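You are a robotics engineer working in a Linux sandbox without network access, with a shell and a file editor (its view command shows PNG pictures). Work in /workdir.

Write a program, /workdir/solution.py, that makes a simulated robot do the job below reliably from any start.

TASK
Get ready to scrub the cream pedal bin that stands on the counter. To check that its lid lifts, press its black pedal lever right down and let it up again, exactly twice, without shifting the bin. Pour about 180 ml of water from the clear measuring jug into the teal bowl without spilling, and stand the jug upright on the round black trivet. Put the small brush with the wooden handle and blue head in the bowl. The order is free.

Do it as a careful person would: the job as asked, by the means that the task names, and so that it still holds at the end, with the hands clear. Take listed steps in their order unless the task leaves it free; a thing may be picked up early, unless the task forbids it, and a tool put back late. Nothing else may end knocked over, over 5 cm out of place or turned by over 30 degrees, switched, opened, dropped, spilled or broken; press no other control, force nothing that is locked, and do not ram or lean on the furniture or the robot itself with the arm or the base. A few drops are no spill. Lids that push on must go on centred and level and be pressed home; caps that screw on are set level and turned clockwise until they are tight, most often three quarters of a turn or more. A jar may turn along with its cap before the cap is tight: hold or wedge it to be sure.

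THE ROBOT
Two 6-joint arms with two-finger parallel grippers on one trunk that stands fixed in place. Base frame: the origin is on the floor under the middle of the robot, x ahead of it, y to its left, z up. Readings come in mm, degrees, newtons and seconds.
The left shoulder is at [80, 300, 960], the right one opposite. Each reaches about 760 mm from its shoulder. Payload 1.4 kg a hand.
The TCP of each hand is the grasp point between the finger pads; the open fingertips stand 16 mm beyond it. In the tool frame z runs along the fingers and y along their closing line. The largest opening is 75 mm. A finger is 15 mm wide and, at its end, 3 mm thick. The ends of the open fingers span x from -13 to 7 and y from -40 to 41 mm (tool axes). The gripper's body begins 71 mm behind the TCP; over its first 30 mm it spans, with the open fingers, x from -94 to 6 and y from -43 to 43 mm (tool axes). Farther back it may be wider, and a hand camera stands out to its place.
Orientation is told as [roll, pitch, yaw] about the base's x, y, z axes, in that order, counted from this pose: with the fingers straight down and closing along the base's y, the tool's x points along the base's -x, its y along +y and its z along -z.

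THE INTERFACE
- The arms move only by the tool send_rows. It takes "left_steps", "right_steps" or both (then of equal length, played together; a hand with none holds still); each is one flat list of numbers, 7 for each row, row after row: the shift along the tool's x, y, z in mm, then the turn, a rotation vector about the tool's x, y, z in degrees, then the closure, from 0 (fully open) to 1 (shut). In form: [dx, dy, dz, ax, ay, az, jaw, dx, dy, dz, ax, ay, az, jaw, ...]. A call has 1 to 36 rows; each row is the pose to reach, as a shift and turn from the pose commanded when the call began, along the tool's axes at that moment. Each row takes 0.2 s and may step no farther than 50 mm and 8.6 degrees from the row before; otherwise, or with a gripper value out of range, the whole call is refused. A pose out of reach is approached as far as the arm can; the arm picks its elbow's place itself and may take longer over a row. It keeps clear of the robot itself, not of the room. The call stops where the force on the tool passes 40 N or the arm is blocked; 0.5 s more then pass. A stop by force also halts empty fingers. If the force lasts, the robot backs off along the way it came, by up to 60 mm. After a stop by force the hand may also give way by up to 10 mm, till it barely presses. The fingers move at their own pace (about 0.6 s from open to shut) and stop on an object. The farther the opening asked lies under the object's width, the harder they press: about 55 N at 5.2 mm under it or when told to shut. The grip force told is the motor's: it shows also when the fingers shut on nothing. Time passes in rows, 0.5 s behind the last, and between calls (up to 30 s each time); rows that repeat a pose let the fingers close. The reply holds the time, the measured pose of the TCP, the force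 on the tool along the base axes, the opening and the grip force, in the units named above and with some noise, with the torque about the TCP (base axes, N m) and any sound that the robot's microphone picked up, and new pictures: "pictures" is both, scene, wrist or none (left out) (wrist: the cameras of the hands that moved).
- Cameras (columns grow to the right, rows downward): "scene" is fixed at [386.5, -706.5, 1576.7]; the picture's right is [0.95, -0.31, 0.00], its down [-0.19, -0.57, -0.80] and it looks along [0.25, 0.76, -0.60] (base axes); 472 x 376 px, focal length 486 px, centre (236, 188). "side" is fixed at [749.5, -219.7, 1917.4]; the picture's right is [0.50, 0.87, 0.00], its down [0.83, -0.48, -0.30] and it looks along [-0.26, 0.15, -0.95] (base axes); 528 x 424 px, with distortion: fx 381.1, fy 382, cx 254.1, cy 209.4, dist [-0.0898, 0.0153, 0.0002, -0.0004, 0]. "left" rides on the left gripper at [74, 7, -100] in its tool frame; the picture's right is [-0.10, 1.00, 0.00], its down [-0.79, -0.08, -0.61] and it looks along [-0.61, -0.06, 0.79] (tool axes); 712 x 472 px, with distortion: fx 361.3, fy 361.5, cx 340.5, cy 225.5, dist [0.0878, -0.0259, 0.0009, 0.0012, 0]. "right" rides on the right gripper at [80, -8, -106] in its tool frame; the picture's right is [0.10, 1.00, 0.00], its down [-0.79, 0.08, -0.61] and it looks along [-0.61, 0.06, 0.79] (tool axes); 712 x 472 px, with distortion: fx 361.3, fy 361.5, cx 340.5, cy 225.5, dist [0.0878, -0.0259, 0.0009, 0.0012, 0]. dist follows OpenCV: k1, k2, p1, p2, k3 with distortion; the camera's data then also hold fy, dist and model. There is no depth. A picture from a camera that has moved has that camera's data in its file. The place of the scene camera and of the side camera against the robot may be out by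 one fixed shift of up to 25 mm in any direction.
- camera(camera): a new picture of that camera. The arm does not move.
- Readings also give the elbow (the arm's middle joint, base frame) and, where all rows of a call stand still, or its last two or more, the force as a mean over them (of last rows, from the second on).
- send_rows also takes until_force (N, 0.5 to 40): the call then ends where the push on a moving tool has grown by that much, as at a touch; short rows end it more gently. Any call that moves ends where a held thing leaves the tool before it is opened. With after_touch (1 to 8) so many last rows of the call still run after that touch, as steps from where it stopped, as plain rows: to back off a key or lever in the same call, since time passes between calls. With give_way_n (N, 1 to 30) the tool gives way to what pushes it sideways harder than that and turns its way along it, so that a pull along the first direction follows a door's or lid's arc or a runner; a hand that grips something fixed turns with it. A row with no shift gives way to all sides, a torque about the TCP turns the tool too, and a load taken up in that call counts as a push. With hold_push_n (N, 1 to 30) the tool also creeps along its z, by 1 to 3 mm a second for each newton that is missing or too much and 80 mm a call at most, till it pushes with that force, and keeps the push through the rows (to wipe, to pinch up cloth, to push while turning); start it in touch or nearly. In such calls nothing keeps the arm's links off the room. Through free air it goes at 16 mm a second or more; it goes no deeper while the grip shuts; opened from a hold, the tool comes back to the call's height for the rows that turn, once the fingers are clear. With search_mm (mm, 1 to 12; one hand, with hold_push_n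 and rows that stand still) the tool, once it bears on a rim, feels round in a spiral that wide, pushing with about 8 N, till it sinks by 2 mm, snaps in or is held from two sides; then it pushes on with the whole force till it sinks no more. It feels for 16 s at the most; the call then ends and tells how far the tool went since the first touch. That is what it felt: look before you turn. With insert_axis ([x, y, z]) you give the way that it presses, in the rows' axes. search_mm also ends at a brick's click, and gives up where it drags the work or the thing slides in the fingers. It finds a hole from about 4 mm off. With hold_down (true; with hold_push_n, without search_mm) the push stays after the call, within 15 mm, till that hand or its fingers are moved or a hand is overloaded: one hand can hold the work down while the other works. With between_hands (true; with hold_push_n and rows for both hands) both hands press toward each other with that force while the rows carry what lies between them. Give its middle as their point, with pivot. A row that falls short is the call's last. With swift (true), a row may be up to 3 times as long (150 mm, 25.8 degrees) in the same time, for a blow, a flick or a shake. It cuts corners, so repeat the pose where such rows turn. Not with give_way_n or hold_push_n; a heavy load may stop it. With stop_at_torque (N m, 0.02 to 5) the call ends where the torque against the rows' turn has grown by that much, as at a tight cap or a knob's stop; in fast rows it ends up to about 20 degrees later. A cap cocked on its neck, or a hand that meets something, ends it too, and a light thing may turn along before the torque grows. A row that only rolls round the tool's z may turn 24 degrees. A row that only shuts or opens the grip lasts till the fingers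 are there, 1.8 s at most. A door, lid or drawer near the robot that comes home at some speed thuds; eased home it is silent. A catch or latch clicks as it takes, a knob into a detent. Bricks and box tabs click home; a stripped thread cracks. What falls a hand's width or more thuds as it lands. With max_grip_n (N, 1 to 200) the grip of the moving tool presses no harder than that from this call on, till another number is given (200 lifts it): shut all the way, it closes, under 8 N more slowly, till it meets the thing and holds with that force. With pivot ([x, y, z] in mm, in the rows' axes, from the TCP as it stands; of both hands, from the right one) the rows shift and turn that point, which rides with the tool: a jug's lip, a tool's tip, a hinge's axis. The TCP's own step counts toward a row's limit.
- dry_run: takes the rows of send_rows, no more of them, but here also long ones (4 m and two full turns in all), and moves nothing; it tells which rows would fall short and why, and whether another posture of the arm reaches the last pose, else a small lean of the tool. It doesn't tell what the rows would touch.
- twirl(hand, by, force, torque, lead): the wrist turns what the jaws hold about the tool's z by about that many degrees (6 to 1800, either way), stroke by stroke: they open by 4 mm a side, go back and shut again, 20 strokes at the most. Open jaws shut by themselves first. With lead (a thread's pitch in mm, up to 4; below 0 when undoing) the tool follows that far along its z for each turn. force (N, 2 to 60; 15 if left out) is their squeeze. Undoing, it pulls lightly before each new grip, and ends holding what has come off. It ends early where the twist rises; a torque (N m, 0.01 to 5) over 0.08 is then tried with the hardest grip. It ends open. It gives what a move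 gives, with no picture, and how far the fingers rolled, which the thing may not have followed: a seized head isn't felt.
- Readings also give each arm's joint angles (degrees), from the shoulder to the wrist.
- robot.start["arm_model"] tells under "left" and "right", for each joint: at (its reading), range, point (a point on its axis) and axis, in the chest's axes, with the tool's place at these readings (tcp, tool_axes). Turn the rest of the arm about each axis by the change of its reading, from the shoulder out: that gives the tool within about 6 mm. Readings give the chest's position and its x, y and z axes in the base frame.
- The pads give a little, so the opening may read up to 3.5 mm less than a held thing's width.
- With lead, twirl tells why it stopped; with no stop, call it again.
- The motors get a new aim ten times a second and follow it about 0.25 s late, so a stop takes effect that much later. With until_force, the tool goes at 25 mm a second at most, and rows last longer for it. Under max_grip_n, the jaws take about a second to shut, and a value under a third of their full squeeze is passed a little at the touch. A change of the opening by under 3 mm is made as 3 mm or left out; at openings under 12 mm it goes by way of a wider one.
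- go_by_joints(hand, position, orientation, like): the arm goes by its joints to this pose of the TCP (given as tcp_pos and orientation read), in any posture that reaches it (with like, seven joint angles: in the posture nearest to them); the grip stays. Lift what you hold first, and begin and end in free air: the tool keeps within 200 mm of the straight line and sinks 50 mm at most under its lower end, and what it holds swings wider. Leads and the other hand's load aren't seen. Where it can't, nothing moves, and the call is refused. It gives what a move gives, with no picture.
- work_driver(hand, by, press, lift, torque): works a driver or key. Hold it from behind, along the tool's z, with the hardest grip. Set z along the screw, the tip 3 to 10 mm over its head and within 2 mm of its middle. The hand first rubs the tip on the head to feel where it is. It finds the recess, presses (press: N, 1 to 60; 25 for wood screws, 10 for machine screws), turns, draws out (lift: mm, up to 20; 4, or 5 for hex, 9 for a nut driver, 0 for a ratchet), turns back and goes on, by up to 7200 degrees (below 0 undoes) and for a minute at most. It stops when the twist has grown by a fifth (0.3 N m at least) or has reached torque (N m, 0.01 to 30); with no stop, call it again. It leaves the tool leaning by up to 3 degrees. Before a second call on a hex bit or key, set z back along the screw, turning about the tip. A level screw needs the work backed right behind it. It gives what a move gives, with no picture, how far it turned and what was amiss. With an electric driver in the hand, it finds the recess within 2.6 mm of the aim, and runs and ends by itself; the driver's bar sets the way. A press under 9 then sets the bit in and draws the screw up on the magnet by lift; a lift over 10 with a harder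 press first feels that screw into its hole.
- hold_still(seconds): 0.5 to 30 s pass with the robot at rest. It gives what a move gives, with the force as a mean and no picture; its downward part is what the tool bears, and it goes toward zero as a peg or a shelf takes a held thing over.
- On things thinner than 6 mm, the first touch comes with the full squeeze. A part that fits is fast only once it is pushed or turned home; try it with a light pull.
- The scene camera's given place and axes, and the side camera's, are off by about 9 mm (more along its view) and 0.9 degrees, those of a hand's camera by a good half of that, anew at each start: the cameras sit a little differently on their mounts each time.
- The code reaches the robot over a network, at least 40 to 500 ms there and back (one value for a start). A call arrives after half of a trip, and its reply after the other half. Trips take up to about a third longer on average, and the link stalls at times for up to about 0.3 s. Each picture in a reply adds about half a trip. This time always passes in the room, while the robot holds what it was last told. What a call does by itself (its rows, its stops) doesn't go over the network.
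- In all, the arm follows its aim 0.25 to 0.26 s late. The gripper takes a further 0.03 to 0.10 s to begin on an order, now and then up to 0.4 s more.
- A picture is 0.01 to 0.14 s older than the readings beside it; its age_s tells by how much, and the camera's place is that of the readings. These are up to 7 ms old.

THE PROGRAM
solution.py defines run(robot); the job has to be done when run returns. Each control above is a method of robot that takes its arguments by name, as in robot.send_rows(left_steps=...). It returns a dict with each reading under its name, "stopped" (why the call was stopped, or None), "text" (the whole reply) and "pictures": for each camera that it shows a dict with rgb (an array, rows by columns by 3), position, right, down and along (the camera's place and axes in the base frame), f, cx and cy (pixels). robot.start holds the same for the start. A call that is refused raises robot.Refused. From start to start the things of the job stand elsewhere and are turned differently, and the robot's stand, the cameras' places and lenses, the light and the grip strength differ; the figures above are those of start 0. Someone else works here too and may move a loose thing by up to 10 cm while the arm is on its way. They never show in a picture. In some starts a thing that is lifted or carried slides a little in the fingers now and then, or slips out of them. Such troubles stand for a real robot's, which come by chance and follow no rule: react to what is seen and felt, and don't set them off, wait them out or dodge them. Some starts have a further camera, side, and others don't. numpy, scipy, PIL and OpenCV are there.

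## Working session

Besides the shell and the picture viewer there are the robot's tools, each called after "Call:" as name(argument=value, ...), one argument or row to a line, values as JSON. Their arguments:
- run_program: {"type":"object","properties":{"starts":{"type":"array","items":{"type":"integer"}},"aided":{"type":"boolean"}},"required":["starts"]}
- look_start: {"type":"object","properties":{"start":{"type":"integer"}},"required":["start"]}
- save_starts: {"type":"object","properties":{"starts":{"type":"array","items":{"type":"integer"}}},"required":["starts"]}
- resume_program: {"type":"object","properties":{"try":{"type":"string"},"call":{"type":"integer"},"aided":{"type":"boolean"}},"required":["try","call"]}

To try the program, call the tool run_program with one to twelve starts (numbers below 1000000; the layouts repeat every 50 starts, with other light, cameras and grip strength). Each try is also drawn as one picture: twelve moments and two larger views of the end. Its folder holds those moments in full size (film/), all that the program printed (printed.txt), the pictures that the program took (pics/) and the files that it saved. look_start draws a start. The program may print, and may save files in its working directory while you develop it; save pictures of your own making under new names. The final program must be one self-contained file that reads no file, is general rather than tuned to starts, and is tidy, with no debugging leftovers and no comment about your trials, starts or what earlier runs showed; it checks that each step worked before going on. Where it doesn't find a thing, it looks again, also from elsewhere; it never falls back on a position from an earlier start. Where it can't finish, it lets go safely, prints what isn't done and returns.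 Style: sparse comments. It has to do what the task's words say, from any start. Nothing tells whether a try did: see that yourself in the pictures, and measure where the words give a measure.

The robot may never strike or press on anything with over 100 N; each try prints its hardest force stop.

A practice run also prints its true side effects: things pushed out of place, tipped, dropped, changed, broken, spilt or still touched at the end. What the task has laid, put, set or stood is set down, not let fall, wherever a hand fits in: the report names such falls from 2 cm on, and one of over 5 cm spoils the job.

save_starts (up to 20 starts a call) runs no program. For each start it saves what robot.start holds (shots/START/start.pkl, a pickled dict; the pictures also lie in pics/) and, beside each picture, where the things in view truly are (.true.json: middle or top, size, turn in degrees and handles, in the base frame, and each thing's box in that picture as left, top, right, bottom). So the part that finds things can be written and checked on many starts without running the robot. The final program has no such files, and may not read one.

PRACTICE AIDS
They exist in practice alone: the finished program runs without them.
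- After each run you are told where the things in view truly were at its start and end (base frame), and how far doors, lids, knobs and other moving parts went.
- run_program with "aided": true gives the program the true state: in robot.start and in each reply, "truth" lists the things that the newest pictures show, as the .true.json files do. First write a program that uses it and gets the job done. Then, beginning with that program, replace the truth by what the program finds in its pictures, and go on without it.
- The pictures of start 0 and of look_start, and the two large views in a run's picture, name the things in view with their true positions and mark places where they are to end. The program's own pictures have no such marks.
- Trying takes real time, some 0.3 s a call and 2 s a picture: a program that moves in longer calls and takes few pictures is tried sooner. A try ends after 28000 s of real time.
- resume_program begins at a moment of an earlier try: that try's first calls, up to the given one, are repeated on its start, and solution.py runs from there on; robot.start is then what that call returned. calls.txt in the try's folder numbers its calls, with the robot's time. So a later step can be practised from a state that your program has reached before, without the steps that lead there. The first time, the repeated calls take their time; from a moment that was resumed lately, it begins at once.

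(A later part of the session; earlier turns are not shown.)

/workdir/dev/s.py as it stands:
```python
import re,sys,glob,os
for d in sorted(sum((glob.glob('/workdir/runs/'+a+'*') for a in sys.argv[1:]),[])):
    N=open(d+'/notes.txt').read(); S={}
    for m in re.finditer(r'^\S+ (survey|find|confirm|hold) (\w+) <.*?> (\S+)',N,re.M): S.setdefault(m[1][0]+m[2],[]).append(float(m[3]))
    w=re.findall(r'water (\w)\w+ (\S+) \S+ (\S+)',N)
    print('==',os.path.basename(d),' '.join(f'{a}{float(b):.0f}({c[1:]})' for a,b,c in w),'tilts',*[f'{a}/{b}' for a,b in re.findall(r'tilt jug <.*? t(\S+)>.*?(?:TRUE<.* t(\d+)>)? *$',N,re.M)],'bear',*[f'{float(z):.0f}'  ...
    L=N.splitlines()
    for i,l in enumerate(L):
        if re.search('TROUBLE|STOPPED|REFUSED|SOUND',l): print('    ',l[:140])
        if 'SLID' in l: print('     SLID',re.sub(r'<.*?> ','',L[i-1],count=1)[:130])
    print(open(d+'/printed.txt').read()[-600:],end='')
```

Call:
run_program(
  starts=[105,108,124,70,71,72,73,118],
  aided=true,
)

```text
start 105: the program ran to its end; ended at 1434 s after 472 calls; force stops 0; side effects: none; picture: runs/032_start105/film.png
truly, at the start (base frame, mm): pedal middle [570.0, 250.0, 954.0], turned to -0.0 degrees (shut 0.0, open 6.0); measuring jug middle [735.0, -267.0, 987.0], turned 97.0 degrees; teal bowl middle [630.0, 30.0, 949.0], turned -90.0 degrees; trivet top [560.0, -190.0, 933.0], turned -90.0 degrees; pastry brush middle [550.0, -48.0, 921.0], turned 0.0 degrees; trivet middle [560.0, -190.0, 924.0], turned -90.0 degrees; pedal bin middle [720.0, 250.0, 1087.0], turned -90.0 degrees; mushroom gills middle [571.0, -524.0, 940.0], turned -90.0 degrees; mushroom gills middle [563.0, -534.0, 940.0], turned -90.0 degrees; mushroom gills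 middle [590.0, -521.0, 940.0], turned -90.0 degrees; mushroom gills middle [562.0, -556.0, 940.0], turned -90.0 degrees; front right burner knob middle [574.0, 620.0, 848.0], turned to 0.0 degrees (shut 0.0, open 190.0); mushroom gills middle [609.0, -524.0, 940.0], turned -90.0 degrees; mushroom gills middle [566.0, -572.0, 940.0], turned -90.0 degrees; portobello mushroom middle [590.0, -550.0, 933.0], turned -90.0 degrees; mushroom stem middle [590.0, -550.0, 951.0], turned -90.0 degrees
truly, at the end (base frame, mm): pedal middle [570.0, 250.0, 954.0], turned to -0.0 degrees (shut 0.0, open 6.0); measuring jug middle [546.0, -62.0, 1000.0], turned 100.0 degrees; teal bowl middle [631.0, 30.0, 949.0], turned -90.0 degrees; trivet top [560.0, -190.0, 933.0], turned -90.0 degrees; pastry brush middle [550.0, -48.0, 921.0], turned 0.0 degrees; mushroom gills middle [563.0, -534.0, 940.0], turned -90.0 degrees; mushroom gills middle [562.0, -556.0, 940.0], turned -90.0 degrees; mushroom gills middle [571.0, -524.0, 940.0], turned -90.0 degrees; mushroom gills middle [566.0, -572.0, 940.0], turned -90.0 degrees; mushroom gills middle [590.0, -521.0, 940.0], turned -90.0 degrees; mushroom stem middle [590.0, -550.0, 951.0], turned -90.0 degrees; mushroom gills middle [578.0, -578.0, 940.0], turned -90.0 degrees; portobello mushroom middle [590.0, -550.0, 933.0], turned -90.0 degrees; mushroom gills middle [609.0, -524.0, 940.0], turned -90.0 degrees; mushroom gills middle [602.0, -578.0, 940.0], turned -90.0 degrees; mushroom gills middle [617.0, -534.0, 940.0], turned -90.0 degrees
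truly, parts that move: pedal turns from 0 (shut) to 6 (open) degrees: -0 at the start, -0 to 6.5 on the way, -0 at the end; front right burner knob turns from 0 (shut) to 190 (open) degrees: 0 at the start, 0 to 0 on the way, 0 at the end; pedal bin lid turns from 0 (shut) to 94 (open) degrees: -0 at the start, -0 to -0 on the way, -0 at the end; top kitchen unit drawer slides from 0 (shut) to 635 (open) mm: 0 at the start, 0 to 0 on the way, 0 at the end; second kitchen unit drawer slides from 0 (shut) to 635 (open) mm: 0 at the start, 0 to 0 on the way, 0 at the end
Not done: pouring 180 ml into the bowl (the jug is not to be seen)
Not done: standing the jug on the trivet (the jug is not to be seen)
Not done: getting the bowl's level to 180 ml (no water shows in the bowl)
Not done: putting the brush in the bowl (the brush is out of reach)

start 108: the program ran to its end; ended at 669 s after 243 calls; force stops 0; side effects: none; picture: runs/032_start108/film.png
truly, at the start (base frame, mm): pedal middle [470.0, 250.0, 954.0], turned to -0.0 degrees (shut 0.0, open 6.0); measuring jug middle [617.0, -169.0, 987.0], turned 89.0 degrees; teal bowl middle [530.0, 30.0, 949.0], turned -90.0 degrees; trivet top [439.0, -214.0, 933.0], turned 83.0 degrees; pastry brush middle [450.0, -48.0, 921.0], turned 0.0 degrees; trivet middle [439.0, -214.0, 924.0], turned 83.0 degrees; mushroom gills middle [471.0, -524.0, 940.0], turned -90.0 degrees; mushroom gills middle [463.0, -534.0, 940.0], turned -90.0 degrees; mushroom gills middle [490.0, -521.0, 940.0], turned -90.0 degrees; mushroom gills middle [462.0, -556.0, 940.0], turned -90.0 degrees; mushroom gills middle [509.0, -524.0, 940.0], turned -90.0 degrees; mushroom gills middle [466.0, -572.0, 940.0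], turned -90.0 degrees; portobello mushroom middle [490.0, -550.0, 933.0], turned -90.0 degrees; mushroom stem middle [490.0, -550.0, 951.0], turned -90.0 degrees; mushroom gills middle [517.0, -534.0, 940.0], turned -90.0 degrees; mushroom gills middle [478.0, -578.0, 940.0], turned -90.0 degrees
truly, at the end (base frame, mm): pedal middle [470.0, 250.0, 954.0], turned to -0.0 degrees (shut 0.0, open 6.0); measuring jug middle [422.0, -203.0, 1005.0], turned 126.0 degrees; teal bowl middle [530.0, 30.0, 949.0], turned -90.0 degrees; trivet top [439.0, -214.0, 933.0], turned 83.0 degrees; pastry brush middle [492.0, 53.0, 977.0], turned -30.0 degrees; mushroom gills middle [463.0, -534.0, 940.0], turned -90.0 degrees; mushroom gills middle [471.0, -524.0, 940.0], turned -90.0 degrees; mushroom gills middle [462.0, -556.0, 940.0], turned -90.0 degrees; mushroom gills middle [490.0, -521.0, 940.0], turned -90.0 degrees; mushroom gills middle [466.0, -572.0, 940.0], turned -90.0 degrees; mushroom stem middle [490.0, -550.0, 951.0], turned -90.0 degrees; portobello mushroom middle [490.0, -550.0, 933.0], turned -90.0 degrees; mushroom gills middle [509.0, -524.0, 940.0], turned -90.0 degrees; mushroom gills middle [478.0, -578.0, 940.0], turned -90.0 degrees; mushroom gills middle [517.0, -534.0, 940.0], turned -90.0 degrees; mushroom gills middle [502.0, -578.0, 940.0], turned -90.0 degrees
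truly, parts that move: pedal turns from 0 (shut) to 6 (open) degrees: -0 at the start, -0 to 6.5 on the way, -0 at the end; pedal bin lid turns from 0 (shut) to 94 (open) degrees: -0 at the start, -0 to -0 on the way, -0 at the end; top kitchen unit drawer slides from 0 (shut) to 635 (open) mm: 0 at the start, 0 to 0 on the way, 0 at the end; second kitchen unit drawer slides from 0 (shut) to 635 (open) mm: 0 at the start, 0 to 0 on the way, 0 at the end; back right burner knob turns from 0 (shut) to 190 (open) degrees: 0 at the start, 0 to 0 on the way, 0 at the end

start 124: the program ran to its end; ended at 372 s after 191 calls; force stops 0; side effects: none; picture: runs/032_start124/film.png
truly, at the start (base frame, mm): pedal middle [520.0, 200.0, 954.0], turned to -0.0 degrees (shut 0.0, open 6.0); measuring jug middle [680.0, -215.0, 987.0], turned -90.0 degrees; teal bowl middle [580.0, -20.0, 949.0], turned -90.0 degrees; trivet top [500.0, -306.0, 933.0], turned -170.0 degrees; pastry brush middle [452.0, -22.0, 921.0], turned -83.0 degrees; trivet middle [500.0, -306.0, 924.0], turned -170.0 degrees; front right burner knob middle [524.0, 570.0, 848.0], turned to 0.0 degrees (shut 0.0, open 190.0); mushroom gills middle [521.0, -574.0, 940.0], turned -90.0 degrees; mushroom gills middle [540.0, -571.0, 940.0], turned -90.0 degrees; mushroom gills middle [559.0, -574.0, 940.0], turned -90.0 degrees; portobello mushroom middle [540.0, -600.0, 933.0], turned -90.0 degrees; mushroom stem middle [540.0, -600.0, 951.0], turned -90.0 degrees; pedal bin middle [670.0, 200.0, 1087.0], turned -90.0 degrees; mushroom gills middle [567.0, -584.0, 940.0], turned -90.0 degrees; left pot cupboard door middle [467.0, -334.0, 518.0], turned to 0.0 degrees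 (shut 0.0, open 108.0); back right burner knob middle [524.0, 670.0, 848.0], turned to 0.0 degrees (shut 0.0, open 190.0)
truly, at the end (base frame, mm): pedal middle [520.0, 200.0, 954.0], turned to -0.0 degrees (shut 0.0, open 6.0); measuring jug middle [496.0, -328.0, 1005.0], turned -64.0 degrees; teal bowl middle [580.0, -20.0, 949.0], turned -90.0 degrees; trivet top [500.0, -306.0, 933.0], turned -170.0 degrees; pastry brush middle [540.0, 1.0, 977.0], turned -29.0 degrees; trivet middle [500.0, -306.0, 924.0], turned -170.0 degrees; mushroom gills middle [513.0, -584.0, 940.0], turned -90.0 degrees; mushroom gills middle [521.0, -574.0, 940.0], turned -90.0 degrees; mushroom gills middle [512.0, -606.0, 940.0], turned -90.0 degrees; mushroom gills middle [540.0, -571.0, 940.0], turned -90.0 degrees; mushroom gills middle [516.0, -622.0, 940.0], turned -90.0 degrees; mushroom stem middle [540.0, -600.0, 951.0], turned -90.0 degrees; mushroom gills middle [559.0, -574.0, 940.0], turned -90.0 degrees; portobello mushroom middle [540.0, -600.0, 933.0], turned -90.0 degrees; mushroom gills middle [528.0, -628.0, 940.0], turned -90.0 degrees; mushroom gills middle [567.0, -584.0, 940.0], turned -90.0 degrees
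truly, parts that move: pedal turns from 0 (shut) to 6 (open) degrees: -0 at the start, -0 to 6.5 on the way, -0 at the end; front right burner knob turns from 0 (shut) to 190 (open) degrees: 0 at the start, 0 to 0 on the way, 0 at the end; left pot cupboard door turns from 0 (shut) to 108 (open) degrees: 0 at the start, 0 to 0 on the way, 0 at the end; back right burner knob turns from 0 (shut) to 190 (open) degrees: 0 at the start, 0 to 0 on the way, 0 at the end; pedal bin lid turns from 0 (shut) to 94 (open) degrees: -0 at the start, -0 to -0 on the way, -0 at the end; top kitchen unit drawer slides from 0 (shut) to 635 (open) mm: 0 at the start, 0 to 0 on the way, 0 at the end; second kitchen unit drawer slides from 0 (shut) to 635 (open) mm: 0 at the start, 0 to 0 on the way, 0 at the end

start 70: the program ran to its end; ended at 424 s after 194 calls; force stops 0; side effects: none; picture: runs/032_start70/film.png
truly, at the start (base frame, mm): pedal middle [520.0, 250.0, 954.0], turned to -0.0 degrees (shut 0.0, open 6.0); measuring jug middle [680.0, -165.0, 987.0], turned -90.0 degrees; teal bowl middle [580.0, 30.0, 949.0], turned -90.0 degrees; trivet top [508.0, -219.0, 933.0], turned -176.0 degrees; pastry brush middle [500.0, -48.0, 921.0], turned 0.0 degrees; trivet middle [508.0, -219.0, 924.0], turned -176.0 degrees; mushroom gills middle [521.0, -524.0, 940.0], turned -90.0 degrees; mushroom gills middle [540.0, -521.0, 940.0], turned -90.0 degrees; mushroom gills middle [559.0, -524.0, 940.0], turned -90.0 degrees; portobello mushroom middle [540.0, -550.0, 933.0], turned -90.0 degrees; mushroom gills middle [567.0, -534.0, 940.0], turned -90.0 degrees; pedal bin middle [670.0, 250.0, 1087.0], turned -90.0 degrees; left pot cupboard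 door middle [467.0, -284.0, 518.0], turned to 0.0 degrees (shut 0.0, open 108.0); top kitchen unit drawer middle [738.0, 244.0, 790.0], slid to 0.0 (shut 0.0, open 635.0)
truly, at the end (base frame, mm): pedal middle [520.0, 250.0, 954.0], turned to -0.0 degrees (shut 0.0, open 6.0); measuring jug middle [515.0, -234.0, 1005.0], turned -63.0 degrees; teal bowl middle [596.0, 29.0, 949.0], turned -96.0 degrees; trivet top [508.0, -219.0, 933.0], turned -176.0 degrees; pastry brush middle [544.0, 57.0, 979.0], turned -32.0 degrees; mushroom gills middle [513.0, -534.0, 940.0], turned -90.0 degrees; mushroom gills middle [512.0, -556.0, 940.0], turned -90.0 degrees; mushroom gills middle [521.0, -524.0, 940.0], turned -90.0 degrees; mushroom gills middle [516.0, -572.0, 940.0], turned -90.0 degrees; mushroom gills middle [540.0, -521.0, 940.0], turned -90.0 degrees; mushroom stem middle [540.0, -550.0, 951.0], turned -90.0 degrees; mushroom gills middle [528.0, -578.0, 940.0], turned -90.0 degrees; portobello mushroom middle [540.0, -550.0, 933.0], turned -90.0 degrees; mushroom gills middle [559.0, -524.0, 940.0], turned -90.0 degrees; mushroom gills middle [552.0, -578.0, 940.0], turned -90.0 degrees; mushroom gills middle [567.0, -534.0, 940.0], turned -90.0 degrees
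truly, parts that move: pedal turns from 0 (shut) to 6 (open) degrees: -0 at the start, -0 to 6.5 on the way, -0 at the end; left pot cupboard door turns from 0 (shut) to 108 (open) degrees: 0 at the start, 0 to 0 on the way, 0 at the end; top kitchen unit drawer slides from 0 (shut) to 635 (open) mm: 0 at the start, 0 to 0 on the way, 0 at the end; pedal bin lid turns from 0 (shut) to 94 (open) degrees: -0 at the start, -0 to -0 on the way, -0 at the end; front right burner knob turns from 0 (shut) to 190 (open) degrees: 0 at the start, 0 to 0 on the way, 0 at the end; second kitchen unit drawer slides from 0 (shut) to 635 (open) mm: 0 at the start, 0 to 0 on the way, 0 at the end; back right burner knob turns from 0 (shut) to 190 (open) degrees: 0 at the start, 0 to 0 on the way, 0 at the end

start 71: the program ran to its end; ended at 376 s after 204 calls; force stops 0; side effects: none; picture: runs/032_start71/film.png
truly, at the start (base frame, mm): pedal middle [570.0, 250.0, 954.0], turned to -0.0 degrees (shut 0.0, open 6.0); measuring jug middle [730.0, -165.0, 987.0], turned -90.0 degrees; teal bowl middle [630.0, 30.0, 949.0], turned -90.0 degrees; trivet top [541.0, -186.0, 933.0], turned 2.0 degrees; pastry brush middle [550.0, -48.0, 921.0], turned 0.0 degrees; trivet middle [541.0, -186.0, 924.0], turned 2.0 degrees; pedal bin middle [720.0, 250.0, 1087.0], turned -90.0 degrees; mushroom gills middle [571.0, -524.0, 940.0], turned -90.0 degrees; mushroom gills middle [563.0, -534.0, 940.0], turned -90.0 degrees; mushroom gills middle [590.0, -521.0, 940.0], turned -90.0 degrees; mushroom gills middle [562.0, -556.0, 940.0], turned -90.0 degrees; mushroom gills middle [609.0, -524.0, 940.0], turned -90.0 degrees; mushroom gills middle [566.0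, -572.0, 940.0], turned -90.0 degrees; portobello mushroom middle [590.0, -550.0, 933.0], turned -90.0 degrees; mushroom stem middle [590.0, -550.0, 951.0], turned -90.0 degrees; mushroom gills middle [617.0, -534.0, 940.0], turned -90.0 degrees
truly, at the end (base frame, mm): pedal middle [570.0, 250.0, 954.0], turned to -0.0 degrees (shut 0.0, open 6.0); measuring jug middle [535.0, -204.0, 1005.0], turned -102.0 degrees; teal bowl middle [630.0, 30.0, 949.0], turned -90.0 degrees; trivet top [541.0, -186.0, 933.0], turned 2.0 degrees; pastry brush middle [591.0, 54.0, 977.0], turned -30.0 degrees; mushroom gills middle [563.0, -534.0, 940.0], turned -90.0 degrees; mushroom gills middle [562.0, -556.0, 940.0], turned -90.0 degrees; mushroom gills middle [571.0, -524.0, 940.0], turned -90.0 degrees; mushroom gills middle [566.0, -572.0, 940.0], turned -90.0 degrees; mushroom gills middle [590.0, -521.0, 940.0], turned -90.0 degrees; mushroom stem middle [590.0, -550.0, 951.0], turned -90.0 degrees; mushroom gills middle [578.0, -578.0, 940.0], turned -90.0 degrees; portobello mushroom middle [590.0, -550.0, 933.0], turned -90.0 degrees; mushroom gills middle [609.0, -524.0, 940.0], turned -90.0 degrees; mushroom gills middle [602.0, -578.0, 940.0], turned -90.0 degrees; mushroom gills middle [617.0, -534.0, 940.0], turned -90.0 degrees
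truly, parts that move: pedal turns from 0 (shut) to 6 (open) degrees: -0 at the start, -0 to 6.5 on the way, -0 at the end; pedal bin lid turns from 0 (shut) to 94 (open) degrees: -0 at the start, -0 to -0 on the way, -0 at the end; top kitchen unit drawer slides from 0 (shut) to 635 (open) mm: 0 at the start, 0 to 0 on the way, 0 at the end; second kitchen unit drawer slides from 0 (shut) to 635 (open) mm: 0 at the start, 0 to 0 on the way, 0 at the end

start 72: the program ran to its end; ended at 360 s after 148 calls; force stops 0; side effects: none; picture: runs/032_start72/film.png
truly, at the start (base frame, mm): pedal middle [470.0, 250.0, 954.0], turned to -0.0 degrees (shut 0.0, open 6.0); measuring jug middle [645.0, -181.0, 987.0], turned -95.0 degrees; teal bowl middle [530.0, 30.0, 949.0], turned -90.0 degrees; trivet top [444.0, -248.0, 933.0], turned -4.0 degrees; pastry brush middle [450.0, -48.0, 921.0], turned 0.0 degrees; trivet middle [444.0, -248.0, 924.0], turned -4.0 degrees; mushroom gills middle [463.0, -534.0, 940.0], turned -90.0 degrees; mushroom gills middle [471.0, -524.0, 940.0], turned -90.0 degrees; mushroom gills middle [462.0, -556.0, 940.0], turned -90.0 degrees; mushroom gills middle [490.0, -521.0, 940.0], turned -90.0 degrees; mushroom gills middle [466.0, -572.0, 940.0], turned -90.0 degrees; mushroom gills middle [509.0, -524.0, 940.0], turned -90.0 degrees; portobello mushroom middle [490.0, -550.0, 933.0], turned -90.0 degrees; mushroom stem middle [490.0, -550.0, 951.0], turned -90.0 degrees; mushroom gills middle [478.0, -578.0, 940.0], turned -90.0 degrees; mushroom gills middle [517.0, -534.0, 940.0], turned -90.0 degrees
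truly, at the end (base frame, mm): pedal middle [470.0, 250.0, 954.0], turned to -0.0 degrees (shut 0.0, open 6.0); measuring jug middle [452.0, -261.0, 1005.0], turned -61.0 degrees; teal bowl middle [530.0, 30.0, 949.0], turned -90.0 degrees; trivet top [444.0, -248.0, 933.0], turned -4.0 degrees; pastry brush middle [491.0, 52.0, 977.0], turned -29.0 degrees; mushroom gills middle [463.0, -534.0, 940.0], turned -90.0 degrees; mushroom gills middle [471.0, -524.0, 940.0], turned -90.0 degrees; mushroom gills middle [462.0, -556.0, 940.0], turned -90.0 degrees; mushroom gills middle [490.0, -521.0, 940.0], turned -90.0 degrees; mushroom gills middle [466.0, -572.0, 940.0], turned -90.0 degrees; mushroom stem middle [490.0, -550.0, 951.0], turned -90.0 degrees; portobello mushroom middle [490.0, -550.0, 933.0], turned -90.0 degrees; mushroom gills middle [509.0, -524.0, 940.0], turned -90.0 degrees; mushroom gills middle [478.0, -578.0, 940.0], turned -90.0 degrees; trivet middle [444.0, -248.0, 924.0], turned -4.0 degrees; mushroom gills middle [517.0, -534.0, 940.0], turned -90.0 degrees
truly, parts that move: pedal turns from 0 (shut) to 6 (open) degrees: -0 at the start, -0 to 6.5 on the way, -0 at the end; pedal bin lid turns from 0 (shut) to 94 (open) degrees: -0 at the start, -0 to -0 on the way, -0 at the end; top kitchen unit drawer slides from 0 (shut) to 635 (open) mm: 0 at the start, 0 to 0 on the way, 0 at the end; front right burner knob turns from 0 (shut) to 190 (open) degrees: 0 at the start, 0 to 0 on the way, 0 at the end; second kitchen unit drawer slides from 0 (shut) to 635 (open) mm: 0 at the start, 0 to 0 on the way, 0 at the end

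start 73: the program ran to its end; ended at 418 s after 194 calls; force stops 0; side effects: none; picture: runs/032_start73/film.png
truly, at the start (base frame, mm): pedal middle [470.0, 250.0, 954.0], turned to -0.0 degrees (shut 0.0, open 6.0); measuring jug middle [630.0, -165.0, 987.0], turned -90.0 degrees; teal bowl middle [530.0, 30.0, 949.0], turned -90.0 degrees; trivet top [438.0, -276.0, 933.0], turned -95.0 degrees; pastry brush middle [450.0, -48.0, 921.0], turned 0.0 degrees; mushroom gills middle [463.0, -534.0, 940.0], turned -90.0 degrees; mushroom gills middle [462.0, -556.0, 940.0], turned -90.0 degrees; mushroom gills middle [471.0, -524.0, 940.0], turned -90.0 degrees; mushroom gills middle [466.0, -572.0, 940.0], turned -90.0 degrees; mushroom gills middle [490.0, -521.0, 940.0], turned -90.0 degrees; mushroom stem middle [490.0, -550.0, 951.0], turned -90.0 degrees; portobello mushroom middle [490.0, -550.0, 933.0], turned -90.0 degrees; mushroom gills middle [478.0, -578.0, 940.0], turned -90.0 degrees; trivet middle [438.0, -276.0, 924.0], turned -95.0 degrees; mushroom gills middle [509.0, -524.0, 940.0], turned -90.0 degrees; mushroom gills middle [502.0, -578.0, 940.0], turned -90.0 degrees
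truly, at the end (base frame, mm): pedal middle [470.0, 250.0, 954.0], turned to -0.0 degrees (shut 0.0, open 6.0); measuring jug middle [448.0, -289.0, 1005.0], turned -60.0 degrees; teal bowl middle [530.0, 30.0, 949.0], turned -90.0 degrees; trivet top [438.0, -276.0, 933.0], turned -95.0 degrees; pastry brush middle [491.0, 53.0, 977.0], turned -29.0 degrees; mushroom gills middle [463.0, -534.0, 940.0], turned -90.0 degrees; mushroom gills middle [471.0, -524.0, 940.0], turned -90.0 degrees; mushroom gills middle [462.0, -556.0, 940.0], turned -90.0 degrees; mushroom gills middle [490.0, -521.0, 940.0], turned -90.0 degrees; mushroom gills middle [466.0, -572.0, 940.0], turned -90.0 degrees; mushroom stem middle [490.0, -550.0, 951.0], turned -90.0 degrees; trivet middle [438.0, -276.0, 924.0], turned -95.0 degrees; mushroom gills middle [509.0, -524.0, 940.0], turned -90.0 degrees; portobello mushroom middle [490.0, -550.0, 933.0], turned -90.0 degrees; mushroom gills middle [478.0, -578.0, 940.0], turned -90.0 degrees; mushroom gills middle [517.0, -534.0, 940.0], turned -90.0 degrees
truly, parts that move: pedal turns from 0 (shut) to 6 (open) degrees: -0 at the start, -0 to 6.5 on the way, -0 at the end; pedal bin lid turns from 0 (shut) to 94 (open) degrees: -0 at the start, -0 to -0 on the way, -0 at the end; front right burner knob turns from 0 (shut) to 190 (open) degrees: 0 at the start, 0 to 0 on the way, 0 at the end; top kitchen unit drawer slides from 0 (shut) to 635 (open) mm: 0 at the start, 0 to 0 on the way, 0 at the end; second kitchen unit drawer slides from 0 (shut) to 635 (open) mm: 0 at the start, 0 to 0 on the way, 0 at the end; kitchen timer dial turns from 0 (shut) to 355 (open) degrees: 0 at the start, 0 to 0 on the way, 0 at the end

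start 118: the program ran to its end; ended at 379 s after 193 calls; force stops 0; side effects: none; picture: runs/032_start118/film.png
truly, at the start (base frame, mm): pedal middle [470.0, 250.0, 954.0], turned to -0.0 degrees (shut 0.0, open 6.0); measuring jug middle [630.0, -165.0, 987.0], turned -90.0 degrees; teal bowl middle [530.0, 30.0, 949.0], turned -90.0 degrees; trivet top [448.0, -241.0, 933.0], turned -80.0 degrees; pastry brush middle [450.0, -48.0, 921.0], turned 0.0 degrees; trivet middle [448.0, -241.0, 924.0], turned -80.0 degrees; mushroom gills middle [471.0, -524.0, 940.0], turned -90.0 degrees; mushroom gills middle [463.0, -534.0, 940.0], turned -90.0 degrees; mushroom gills middle [490.0, -521.0, 940.0], turned -90.0 degrees; mushroom gills middle [462.0, -556.0, 940.0], turned -90.0 degrees; mushroom gills middle [509.0, -524.0, 940.0], turned -90.0 degrees; mushroom gills middle [466.0, -572.0, 940.0], turned -90.0 degrees; portobello mushroom middle [490.0, -550.0, 933.0], turned -90.0 degrees; mushroom stem middle [490.0, -550.0, 951.0], turned -90.0 degrees; mushroom gills middle [517.0, -534.0, 940.0], turned -90.0 degrees; mushroom gills middle [478.0, -578.0, 940.0], turned -90.0 degrees
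truly, at the end (base frame, mm): pedal middle [470.0, 250.0, 954.0], turned to -0.0 degrees (shut 0.0, open 6.0); measuring jug middle [457.0, -252.0, 1005.0], turned -51.0 degrees; teal bowl middle [530.0, 30.0, 949.0], turned -90.0 degrees; trivet top [448.0, -241.0, 933.0], turned -80.0 degrees; pastry brush middle [492.0, 52.0, 977.0], turned -29.0 degrees; mushroom gills middle [463.0, -534.0, 940.0], turned -90.0 degrees; mushroom gills middle [471.0, -524.0, 940.0], turned -90.0 degrees; mushroom gills middle [462.0, -556.0, 940.0], turned -90.0 degrees; mushroom gills middle [490.0, -521.0, 940.0], turned -90.0 degrees; mushroom gills middle [466.0, -572.0, 940.0], turned -90.0 degrees; mushroom stem middle [490.0, -550.0, 951.0], turned -90.0 degrees; mushroom gills middle [509.0, -524.0, 940.0], turned -90.0 degrees; portobello mushroom middle [490.0, -550.0, 933.0], turned -90.0 degrees; mushroom gills middle [478.0, -578.0, 940.0], turned -90.0 degrees; mushroom gills middle [517.0, -534.0, 940.0], turned -90.0 degrees; mushroom gills middle [502.0, -578.0, 940.0], turned -90.0 degrees
truly, parts that move: pedal turns from 0 (shut) to 6 (open) degrees: -0 at the start, -0 to 6.5 on the way, -0 at the end; pedal bin lid turns from 0 (shut) to 94 (open) degrees: -0 at the start, -0 to -0 on the way, -0 at the end; front right burner knob turns from 0 (shut) to 190 (open) degrees: 0 at the start, 0 to 0 on the way, 0 at the end; top kitchen unit drawer slides from 0 (shut) to 635 (open) mm: 0 at the start, 0 to 0 on the way, 0 at the end; second kitchen unit drawer slides from 0 (shut) to 635 (open) mm: 0 at the start, 0 to 0 on the way, 0 at the end; kitchen timer dial turns from 0 (shut) to 355 (open) degrees: 0 at the start, 0 to 0 on the way, 0 at the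 end
```

```bash
cd /workdir; python dev/s.py 032 | cut -c1-260; grep -vE "relocate|route" runs/032_start105/notes.txt | cut -c1-190 | head -90
```

```text
0/-1 STEP any of the job 
24/9 calibrate [-0.61 0.04 -0.50 -1.1 0.55 0.69 -4.5 -0.97 1.6] [-0.44 -0.09 -0.08 1.4 1.00 -4.2 4.5 0.97 0.64] 2257 643 
24/9 survey bin <723.3 245.3 915.0 y-0.4 t0.0> 0.38 
24/9 survey bowl <631.9 26.5 915.4 y0.0 t0.0> 0.38 TRUE<630 30 949 y-90 t0>
24/9 survey trivet <560.6 -191.9 914.7 y92.3 t0.0> 0.43 TRUE<560 -190 924 y-90 t0>
24/9 survey brush <622.8 -51.2 915.1 y-0.4 t0.0> 0.37 TRUE<624 -48 916 y0 t0>
24/9 survey jug <736.9 -285.7 913.8 y-82.2 t0.0> 0.29 TRUE<737 -283 915 y-83 t0>
24/9 STEP pressing the pedal twice 
24/9 look_at bin left 1.0 -20.0 28.0 1.1 17.0 
26/10 look_at bin right 1.0 50.0 21.0 1.1 17.0 
28/11 find bin <722.2 245.7 915.6 y-0.3 t0.0> 0.35 [0.31 0.30 0.32 0.46] TRUE<720 250 1087 y-90 t0>
31/12 confirm bin <725.9 245.4 915.3 y-0.2 t0.0> 0.39 3.7 [0.38 0.30 0.34 0.54] TRUE<720 250 1087 y-90 t0>
31/12 approach bin <722.2 246.2 915.9 y0.1 t0.0> TRUE<720 250 1087 y-90 t0>
36/13 confirm bin <726.2 244.9 916.0 y-0.4 t0.0> 0.38 5.0 [0.45 0.15 0.33 0.60] TRUE<720 250 1087 y-90 t0>
36/13 approach bin <725.5 245.0 915.8 y-0.4 t0.0> TRUE<720 250 1087 y-90 t0>
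40/13 bear [1 4] [-0.60 0.03 -1.9] [0.00] 
41/13 bear [27.9 4] [-0.52 -0.22 -29.3] [6.5] 
42/13 bear [-10.1 0] [0.55 0.32 5.9] [-0.00] 
45/13 bear [1 4] [-0.98 0.28 -1.8] [0.00] 
46/13 bear [27.8 4] [-1.4 1.4 -29.6] [6.5] 
47/13 bear [-10.2 0] [0.15 0.63 7.4] [-0.00] 
48/13 STEP pouring 180 ml into the bowl 
48/13 look_at bowl right 1.0 30.0 21.0 0.90 17.0 
50/14 look_at bowl left 1.0 -30.0 28.0 1.4 17.0 
52/15 find bowl <631.2 27.3 916.8 y0.0 t0.0> 0.36 [0.38 0.46 0.27 0.33] TRUE<630 30 949 y-90 t0>
52/15 look_at jug right 0.92 -10.0 21.0 1.1 17.0 
54/16 look_at jug right 0.92 20.0 21.0 1.1 6.0 
56/17 find jug <737.3 -284.7 913.7 y-84.2 t0.0> 0.32 [0.38 0.18 0.68 0.26 0.02 0.76 -0.05] TRUE<737 -283 915 y-83 t0>
56/17 water jug 263.1 37.6 0.34 0.15 8.7 
56/17 take_jug [-26.0 -118.7 19.7 -127.6] 
61/18 confirm jug <738.7 -285.1 914.5 y-83.8 t0.0> 0.32 2.1 [0.38 0.32 0.00 0.43 0.06 1.0 0.03] TRUE<737 -283 915 y-83 t0>
61/18 approach jug <736.6 -284.5 914.2 y-84.5 t0.0> TRUE<737 -283 915 y-83 t0>
66/19 confirm jug <737.9 -283.9 914.4 y-83.7 t0.0> 0.37 2.1 [0.45 0.29 0.18 0.45 0.01 1.1 0.09] TRUE<737 -283 915 y-83 t0>
66/19 approach jug <739.0 -285.2 914.4 y-82.8 t0.0> TRUE<737 -283 915 y-83 t0>
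70/19 gripped jug 9.6 <-94.7 -8.8 81.8 y-87.6 t111.8> TRUE<738 -284 916 y-83 t1>
81/20 hold jug <723.6 -285.9 939.7 y-82.3 t2.0> 0.36 0.36 [0.57 -3.9 -0.83] [1.6 0.43 1.6] TRUE<722 -287 939 y-84 t3>
81/20 pour <-0.0 -0.0 0.0 y-40.0 t0.0> 35.7 
81/20 look_at bowl left 1.0 -40.0 21.0 2.1 6.0 
83/21 confirm bowl <632.5 25.5 914.6 y0.0 t0.0> 0.38 3.1 [0.52 0.39 0.29 0.32] TRUE<630 30 949 y-90 t0>
108/21 STOPPED stopped (right hand): the held thing left the tool; the commanded pose is now the measured one 
109/21 TROUBLE stopped (right hand): the held thing left the tool; the commanded pose is now the measured one 
112/21 STEP pouring 180 ml into the bowl 
112/21 look_at bowl left 0.50 -40.0 28.0 1.4 17.0 
114/22 look_at bowl left 0.50 -60.0 21.0 1.7 17.0 
116/23 find bowl <632.6 26.4 914.7 y-0.0 t0.0> 0.36 [0.46 0.43 0.26 0.29] TRUE<631 30 949 y-90 t0>
116/23 look_at jug left 0.85 -70.0 21.0 1.4 17.0 
118/24 look_at jug right 0.85 60.0 21.0 1.4 -6.0 
120/25 find jug <589.8 -15.2 915.9 y-78.5 t0.0> 0.16 [0.10 0.02 0.22 0.03 -0.02 0.46 0.30] TRUE<549 -78 928 y-80 t8>
120/25 look_at jug left 0.92 -30.0 28.0 1.4 17.0 
122/26 look_at jug right 0.85 30.0 35.0 1.1 17.0 
124/27 find jug <551.0 -83.9 916.8 y-145.4 t0.0> 0.14 [0.21 0.06 0.07 -0.04 0.06 0.47 0.18] TRUE<549 -78 928 y-80 t8>
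124/27 look_at jug left 0.85 -20.0 14.0 1.4 -6.0 
126/28 look_at jug right 0.77 20.0 21.0 1.7 -6.0 
128/29 find jug <533.1 -200.4 914.0 y-70.1 t0.0> 0.12 [0.07 0.15 0.24 0.01 0.04 0.15 0.16] TRUE<549 -78 928 y-80 t8>
128/29 look_at jug left 0.77 -30.0 21.0 2.1 17.0 
130/30 look_at jug right 0.77 -10.0 21.0 1.4 -6.0 
132/31 find jug <549.2 -192.3 915.1 y-59.9 t0.0> 0.12 [0.03 0.04 0.28 0.00 0.04 0.64 -0.15] TRUE<549 -78 928 y-80 t8>
132/31 look_at jug left 0.92 -40.0 21.0 2.1 6.0 
134/32 look_at jug left 0.92 -50.0 28.0 1.7 17.0 
136/33 find jug <579.5 -75.0 915.3 y-72.8 t0.0> 0.15 [0.01 0.10 0.15 0.10 0.04 0.60 0.02] TRUE<549 -78 928 y-80 t8>
136/33 TROUBLE the jug is not to be seen 
138/33 STEP pouring 180 ml into the bowl 
138/33 look_at bowl left 0.50 -40.0 28.0 1.4 17.0 
140/34 look_at bowl left 0.50 -60.0 21.0 1.7 17.0 
142/35 find bowl <633.3 26.0 913.8 y-0.0 t0.0> 0.36 [0.46 0.45 0.26 0.29] TRUE<631 30 949 y-90 t0>
142/35 look_at jug left 0.85 -70.0 21.0 1.4 17.0 
144/36 look_at jug left 0.92 -30.0 28.0 1.4 17.0 
146/37 find jug <564.7 -93.6 914.3 y-45.8 t0.0> 0.21 [0.06 0.12 0.37 0.08 0.03 0.46 0.34] TRUE<549 -78 928 y-80 t8>
146/37 look_at jug right 0.85 10.0 21.0 1.7 -6.0 
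148/38 look_at jug right 0.85 30.0 35.0 1.1 17.0 
150/39 find jug <557.9 -78.4 914.0 y-83.6 t0.0> 0.13 [0.11 0.04 0.09 0.12 0.01 0.37 0.15] TRUE<549 -78 928 y-80 t8>
150/39 look_at jug right 0.85 60.0 21.0 1.4 -6.0 
152/40 look_at jug left 0.85 -10.0 14.0 1.4 6.0 
154/41 find jug <549.1 318.0 914.8 y-80.2 t0.0> 0.15 [-0.09 0.11 0.13 -0.04 0.09 0.73 0.13] TRUE<549 -78 928 y-80 t8>
154/41 look_at jug right 1.0 30.0 14.0 2.1 -6.0 
156/42 look_at jug left 0.92 -40.0 21.0 1.4 17.0 
158/43 find jug <343.4 193.7 915.0 y-78.6 t0.0> 0.19 [0.06 0.23 0.23 0.16 -0.01 0.65 0.01] TRUE<549 -78 928 y-80 t8>
158/43 look_at jug right 0.92 40.0 14.0 1.7 -6.0 
160/44 look_at jug right 0.85 50.0 14.0 0.90 6.0 
162/45 find jug <566.8 129.8 913.9 y-178.4 t0.0> 0.19 [0.16 0.08 0.26 0.45 0.05 0.32 0.02] TRUE<549 -78 928 y-80 t8>
162/45 TROUBLE the jug is not to be seen 
164/45 STEP pouring 180 ml into the bowl 
164/45 look_at bowl left 0.50 -40.0 28.0 1.4 17.0 
166/46 look_at bowl left 0.50 -60.0 21.0 1.7 17.0 
168/47 find bowl <633.2 26.1 914.1 y-0.0 t0.0> 0.37 [0.47 0.44 0.26 0.30] TRUE<631 30 949 y-90 t0>
168/47 look_at jug left 0.85 -70.0 21.0 1.4 17.0 
170/48 look_at jug right 0.85 60.0 21.0 1.4 -6.0 
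172/49 find jug <592.7 -11.3 915.6 y-78.6 t0.0> 0.17 [0.14 0.03 0.33 0.00 0.03 0.35 0.29] TRUE<549 -78 928 y-80 t8>
172/49 look_at jug left 0.92 -30.0 28.0 1.4 17.0 
174/50 look_at jug right 0.85 30.0 35.0 1.1 17.0 Traceback (most recent call last):
  File "/workdir/dev/s.py", line 6, in <module>
    print('==',os.path.basename(d),' '.join(f'{a}{float(b):.0f}({c[1:]})' for a,b,c in w),'tilts',*[f'{a}/{b}' for a,b in re.findall(r'tilt jug <.*? t(\S+)>.*?(?:TRUE<.* t(\d+)>)? *$',N,re.M)],'bear',*[f'{float(z):.0f}' for z in re.findall(r'bear .*?\] \[\S+ \S+ (\S+)\]',N)],'inbowl',*re.findall(r'in bowl brush <.*?> (\S+)',N),'low:',*[f'{k}{min(v)}' for k,v in S.items() if min(v)<.29],*re.findall(r'cpu.*',N))
                                   ~~~~~~~~^^^^^^^^^^^^^^^^^^^^^^^^^^^^^^^^^^^^^^^^^^^^^^
  File "/workdir/dev/s.py", line 6, in <genexpr>
    print('==',os.path.basename(d),' '.join(f'{a}{float(b):.0f}({c[1:]})' for a,b,c in w),'tilts',*[f'{a}/{b}' for a,b in re.findall(r'tilt jug <.*? t(\S+)>.*?(?:TRUE<.* t(\d+)>)? *$',N,re.M)],'bear',*[f'{float(z):.0f}' for z in re.findall(r'bear .*?\] \[\S+ \S+ (\S+)\]',N)],'inbowl',*re.findall(r'in bowl brush <.*?> (\S+)',N),'low:',*[f'{k}{min(v)}' for k,v in S.items() if min(v)<.29],*re.findall(r'cpu.*',N))
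                                                  ~~~~~^^^
ValueError: could not convert string to float: 'in'
```

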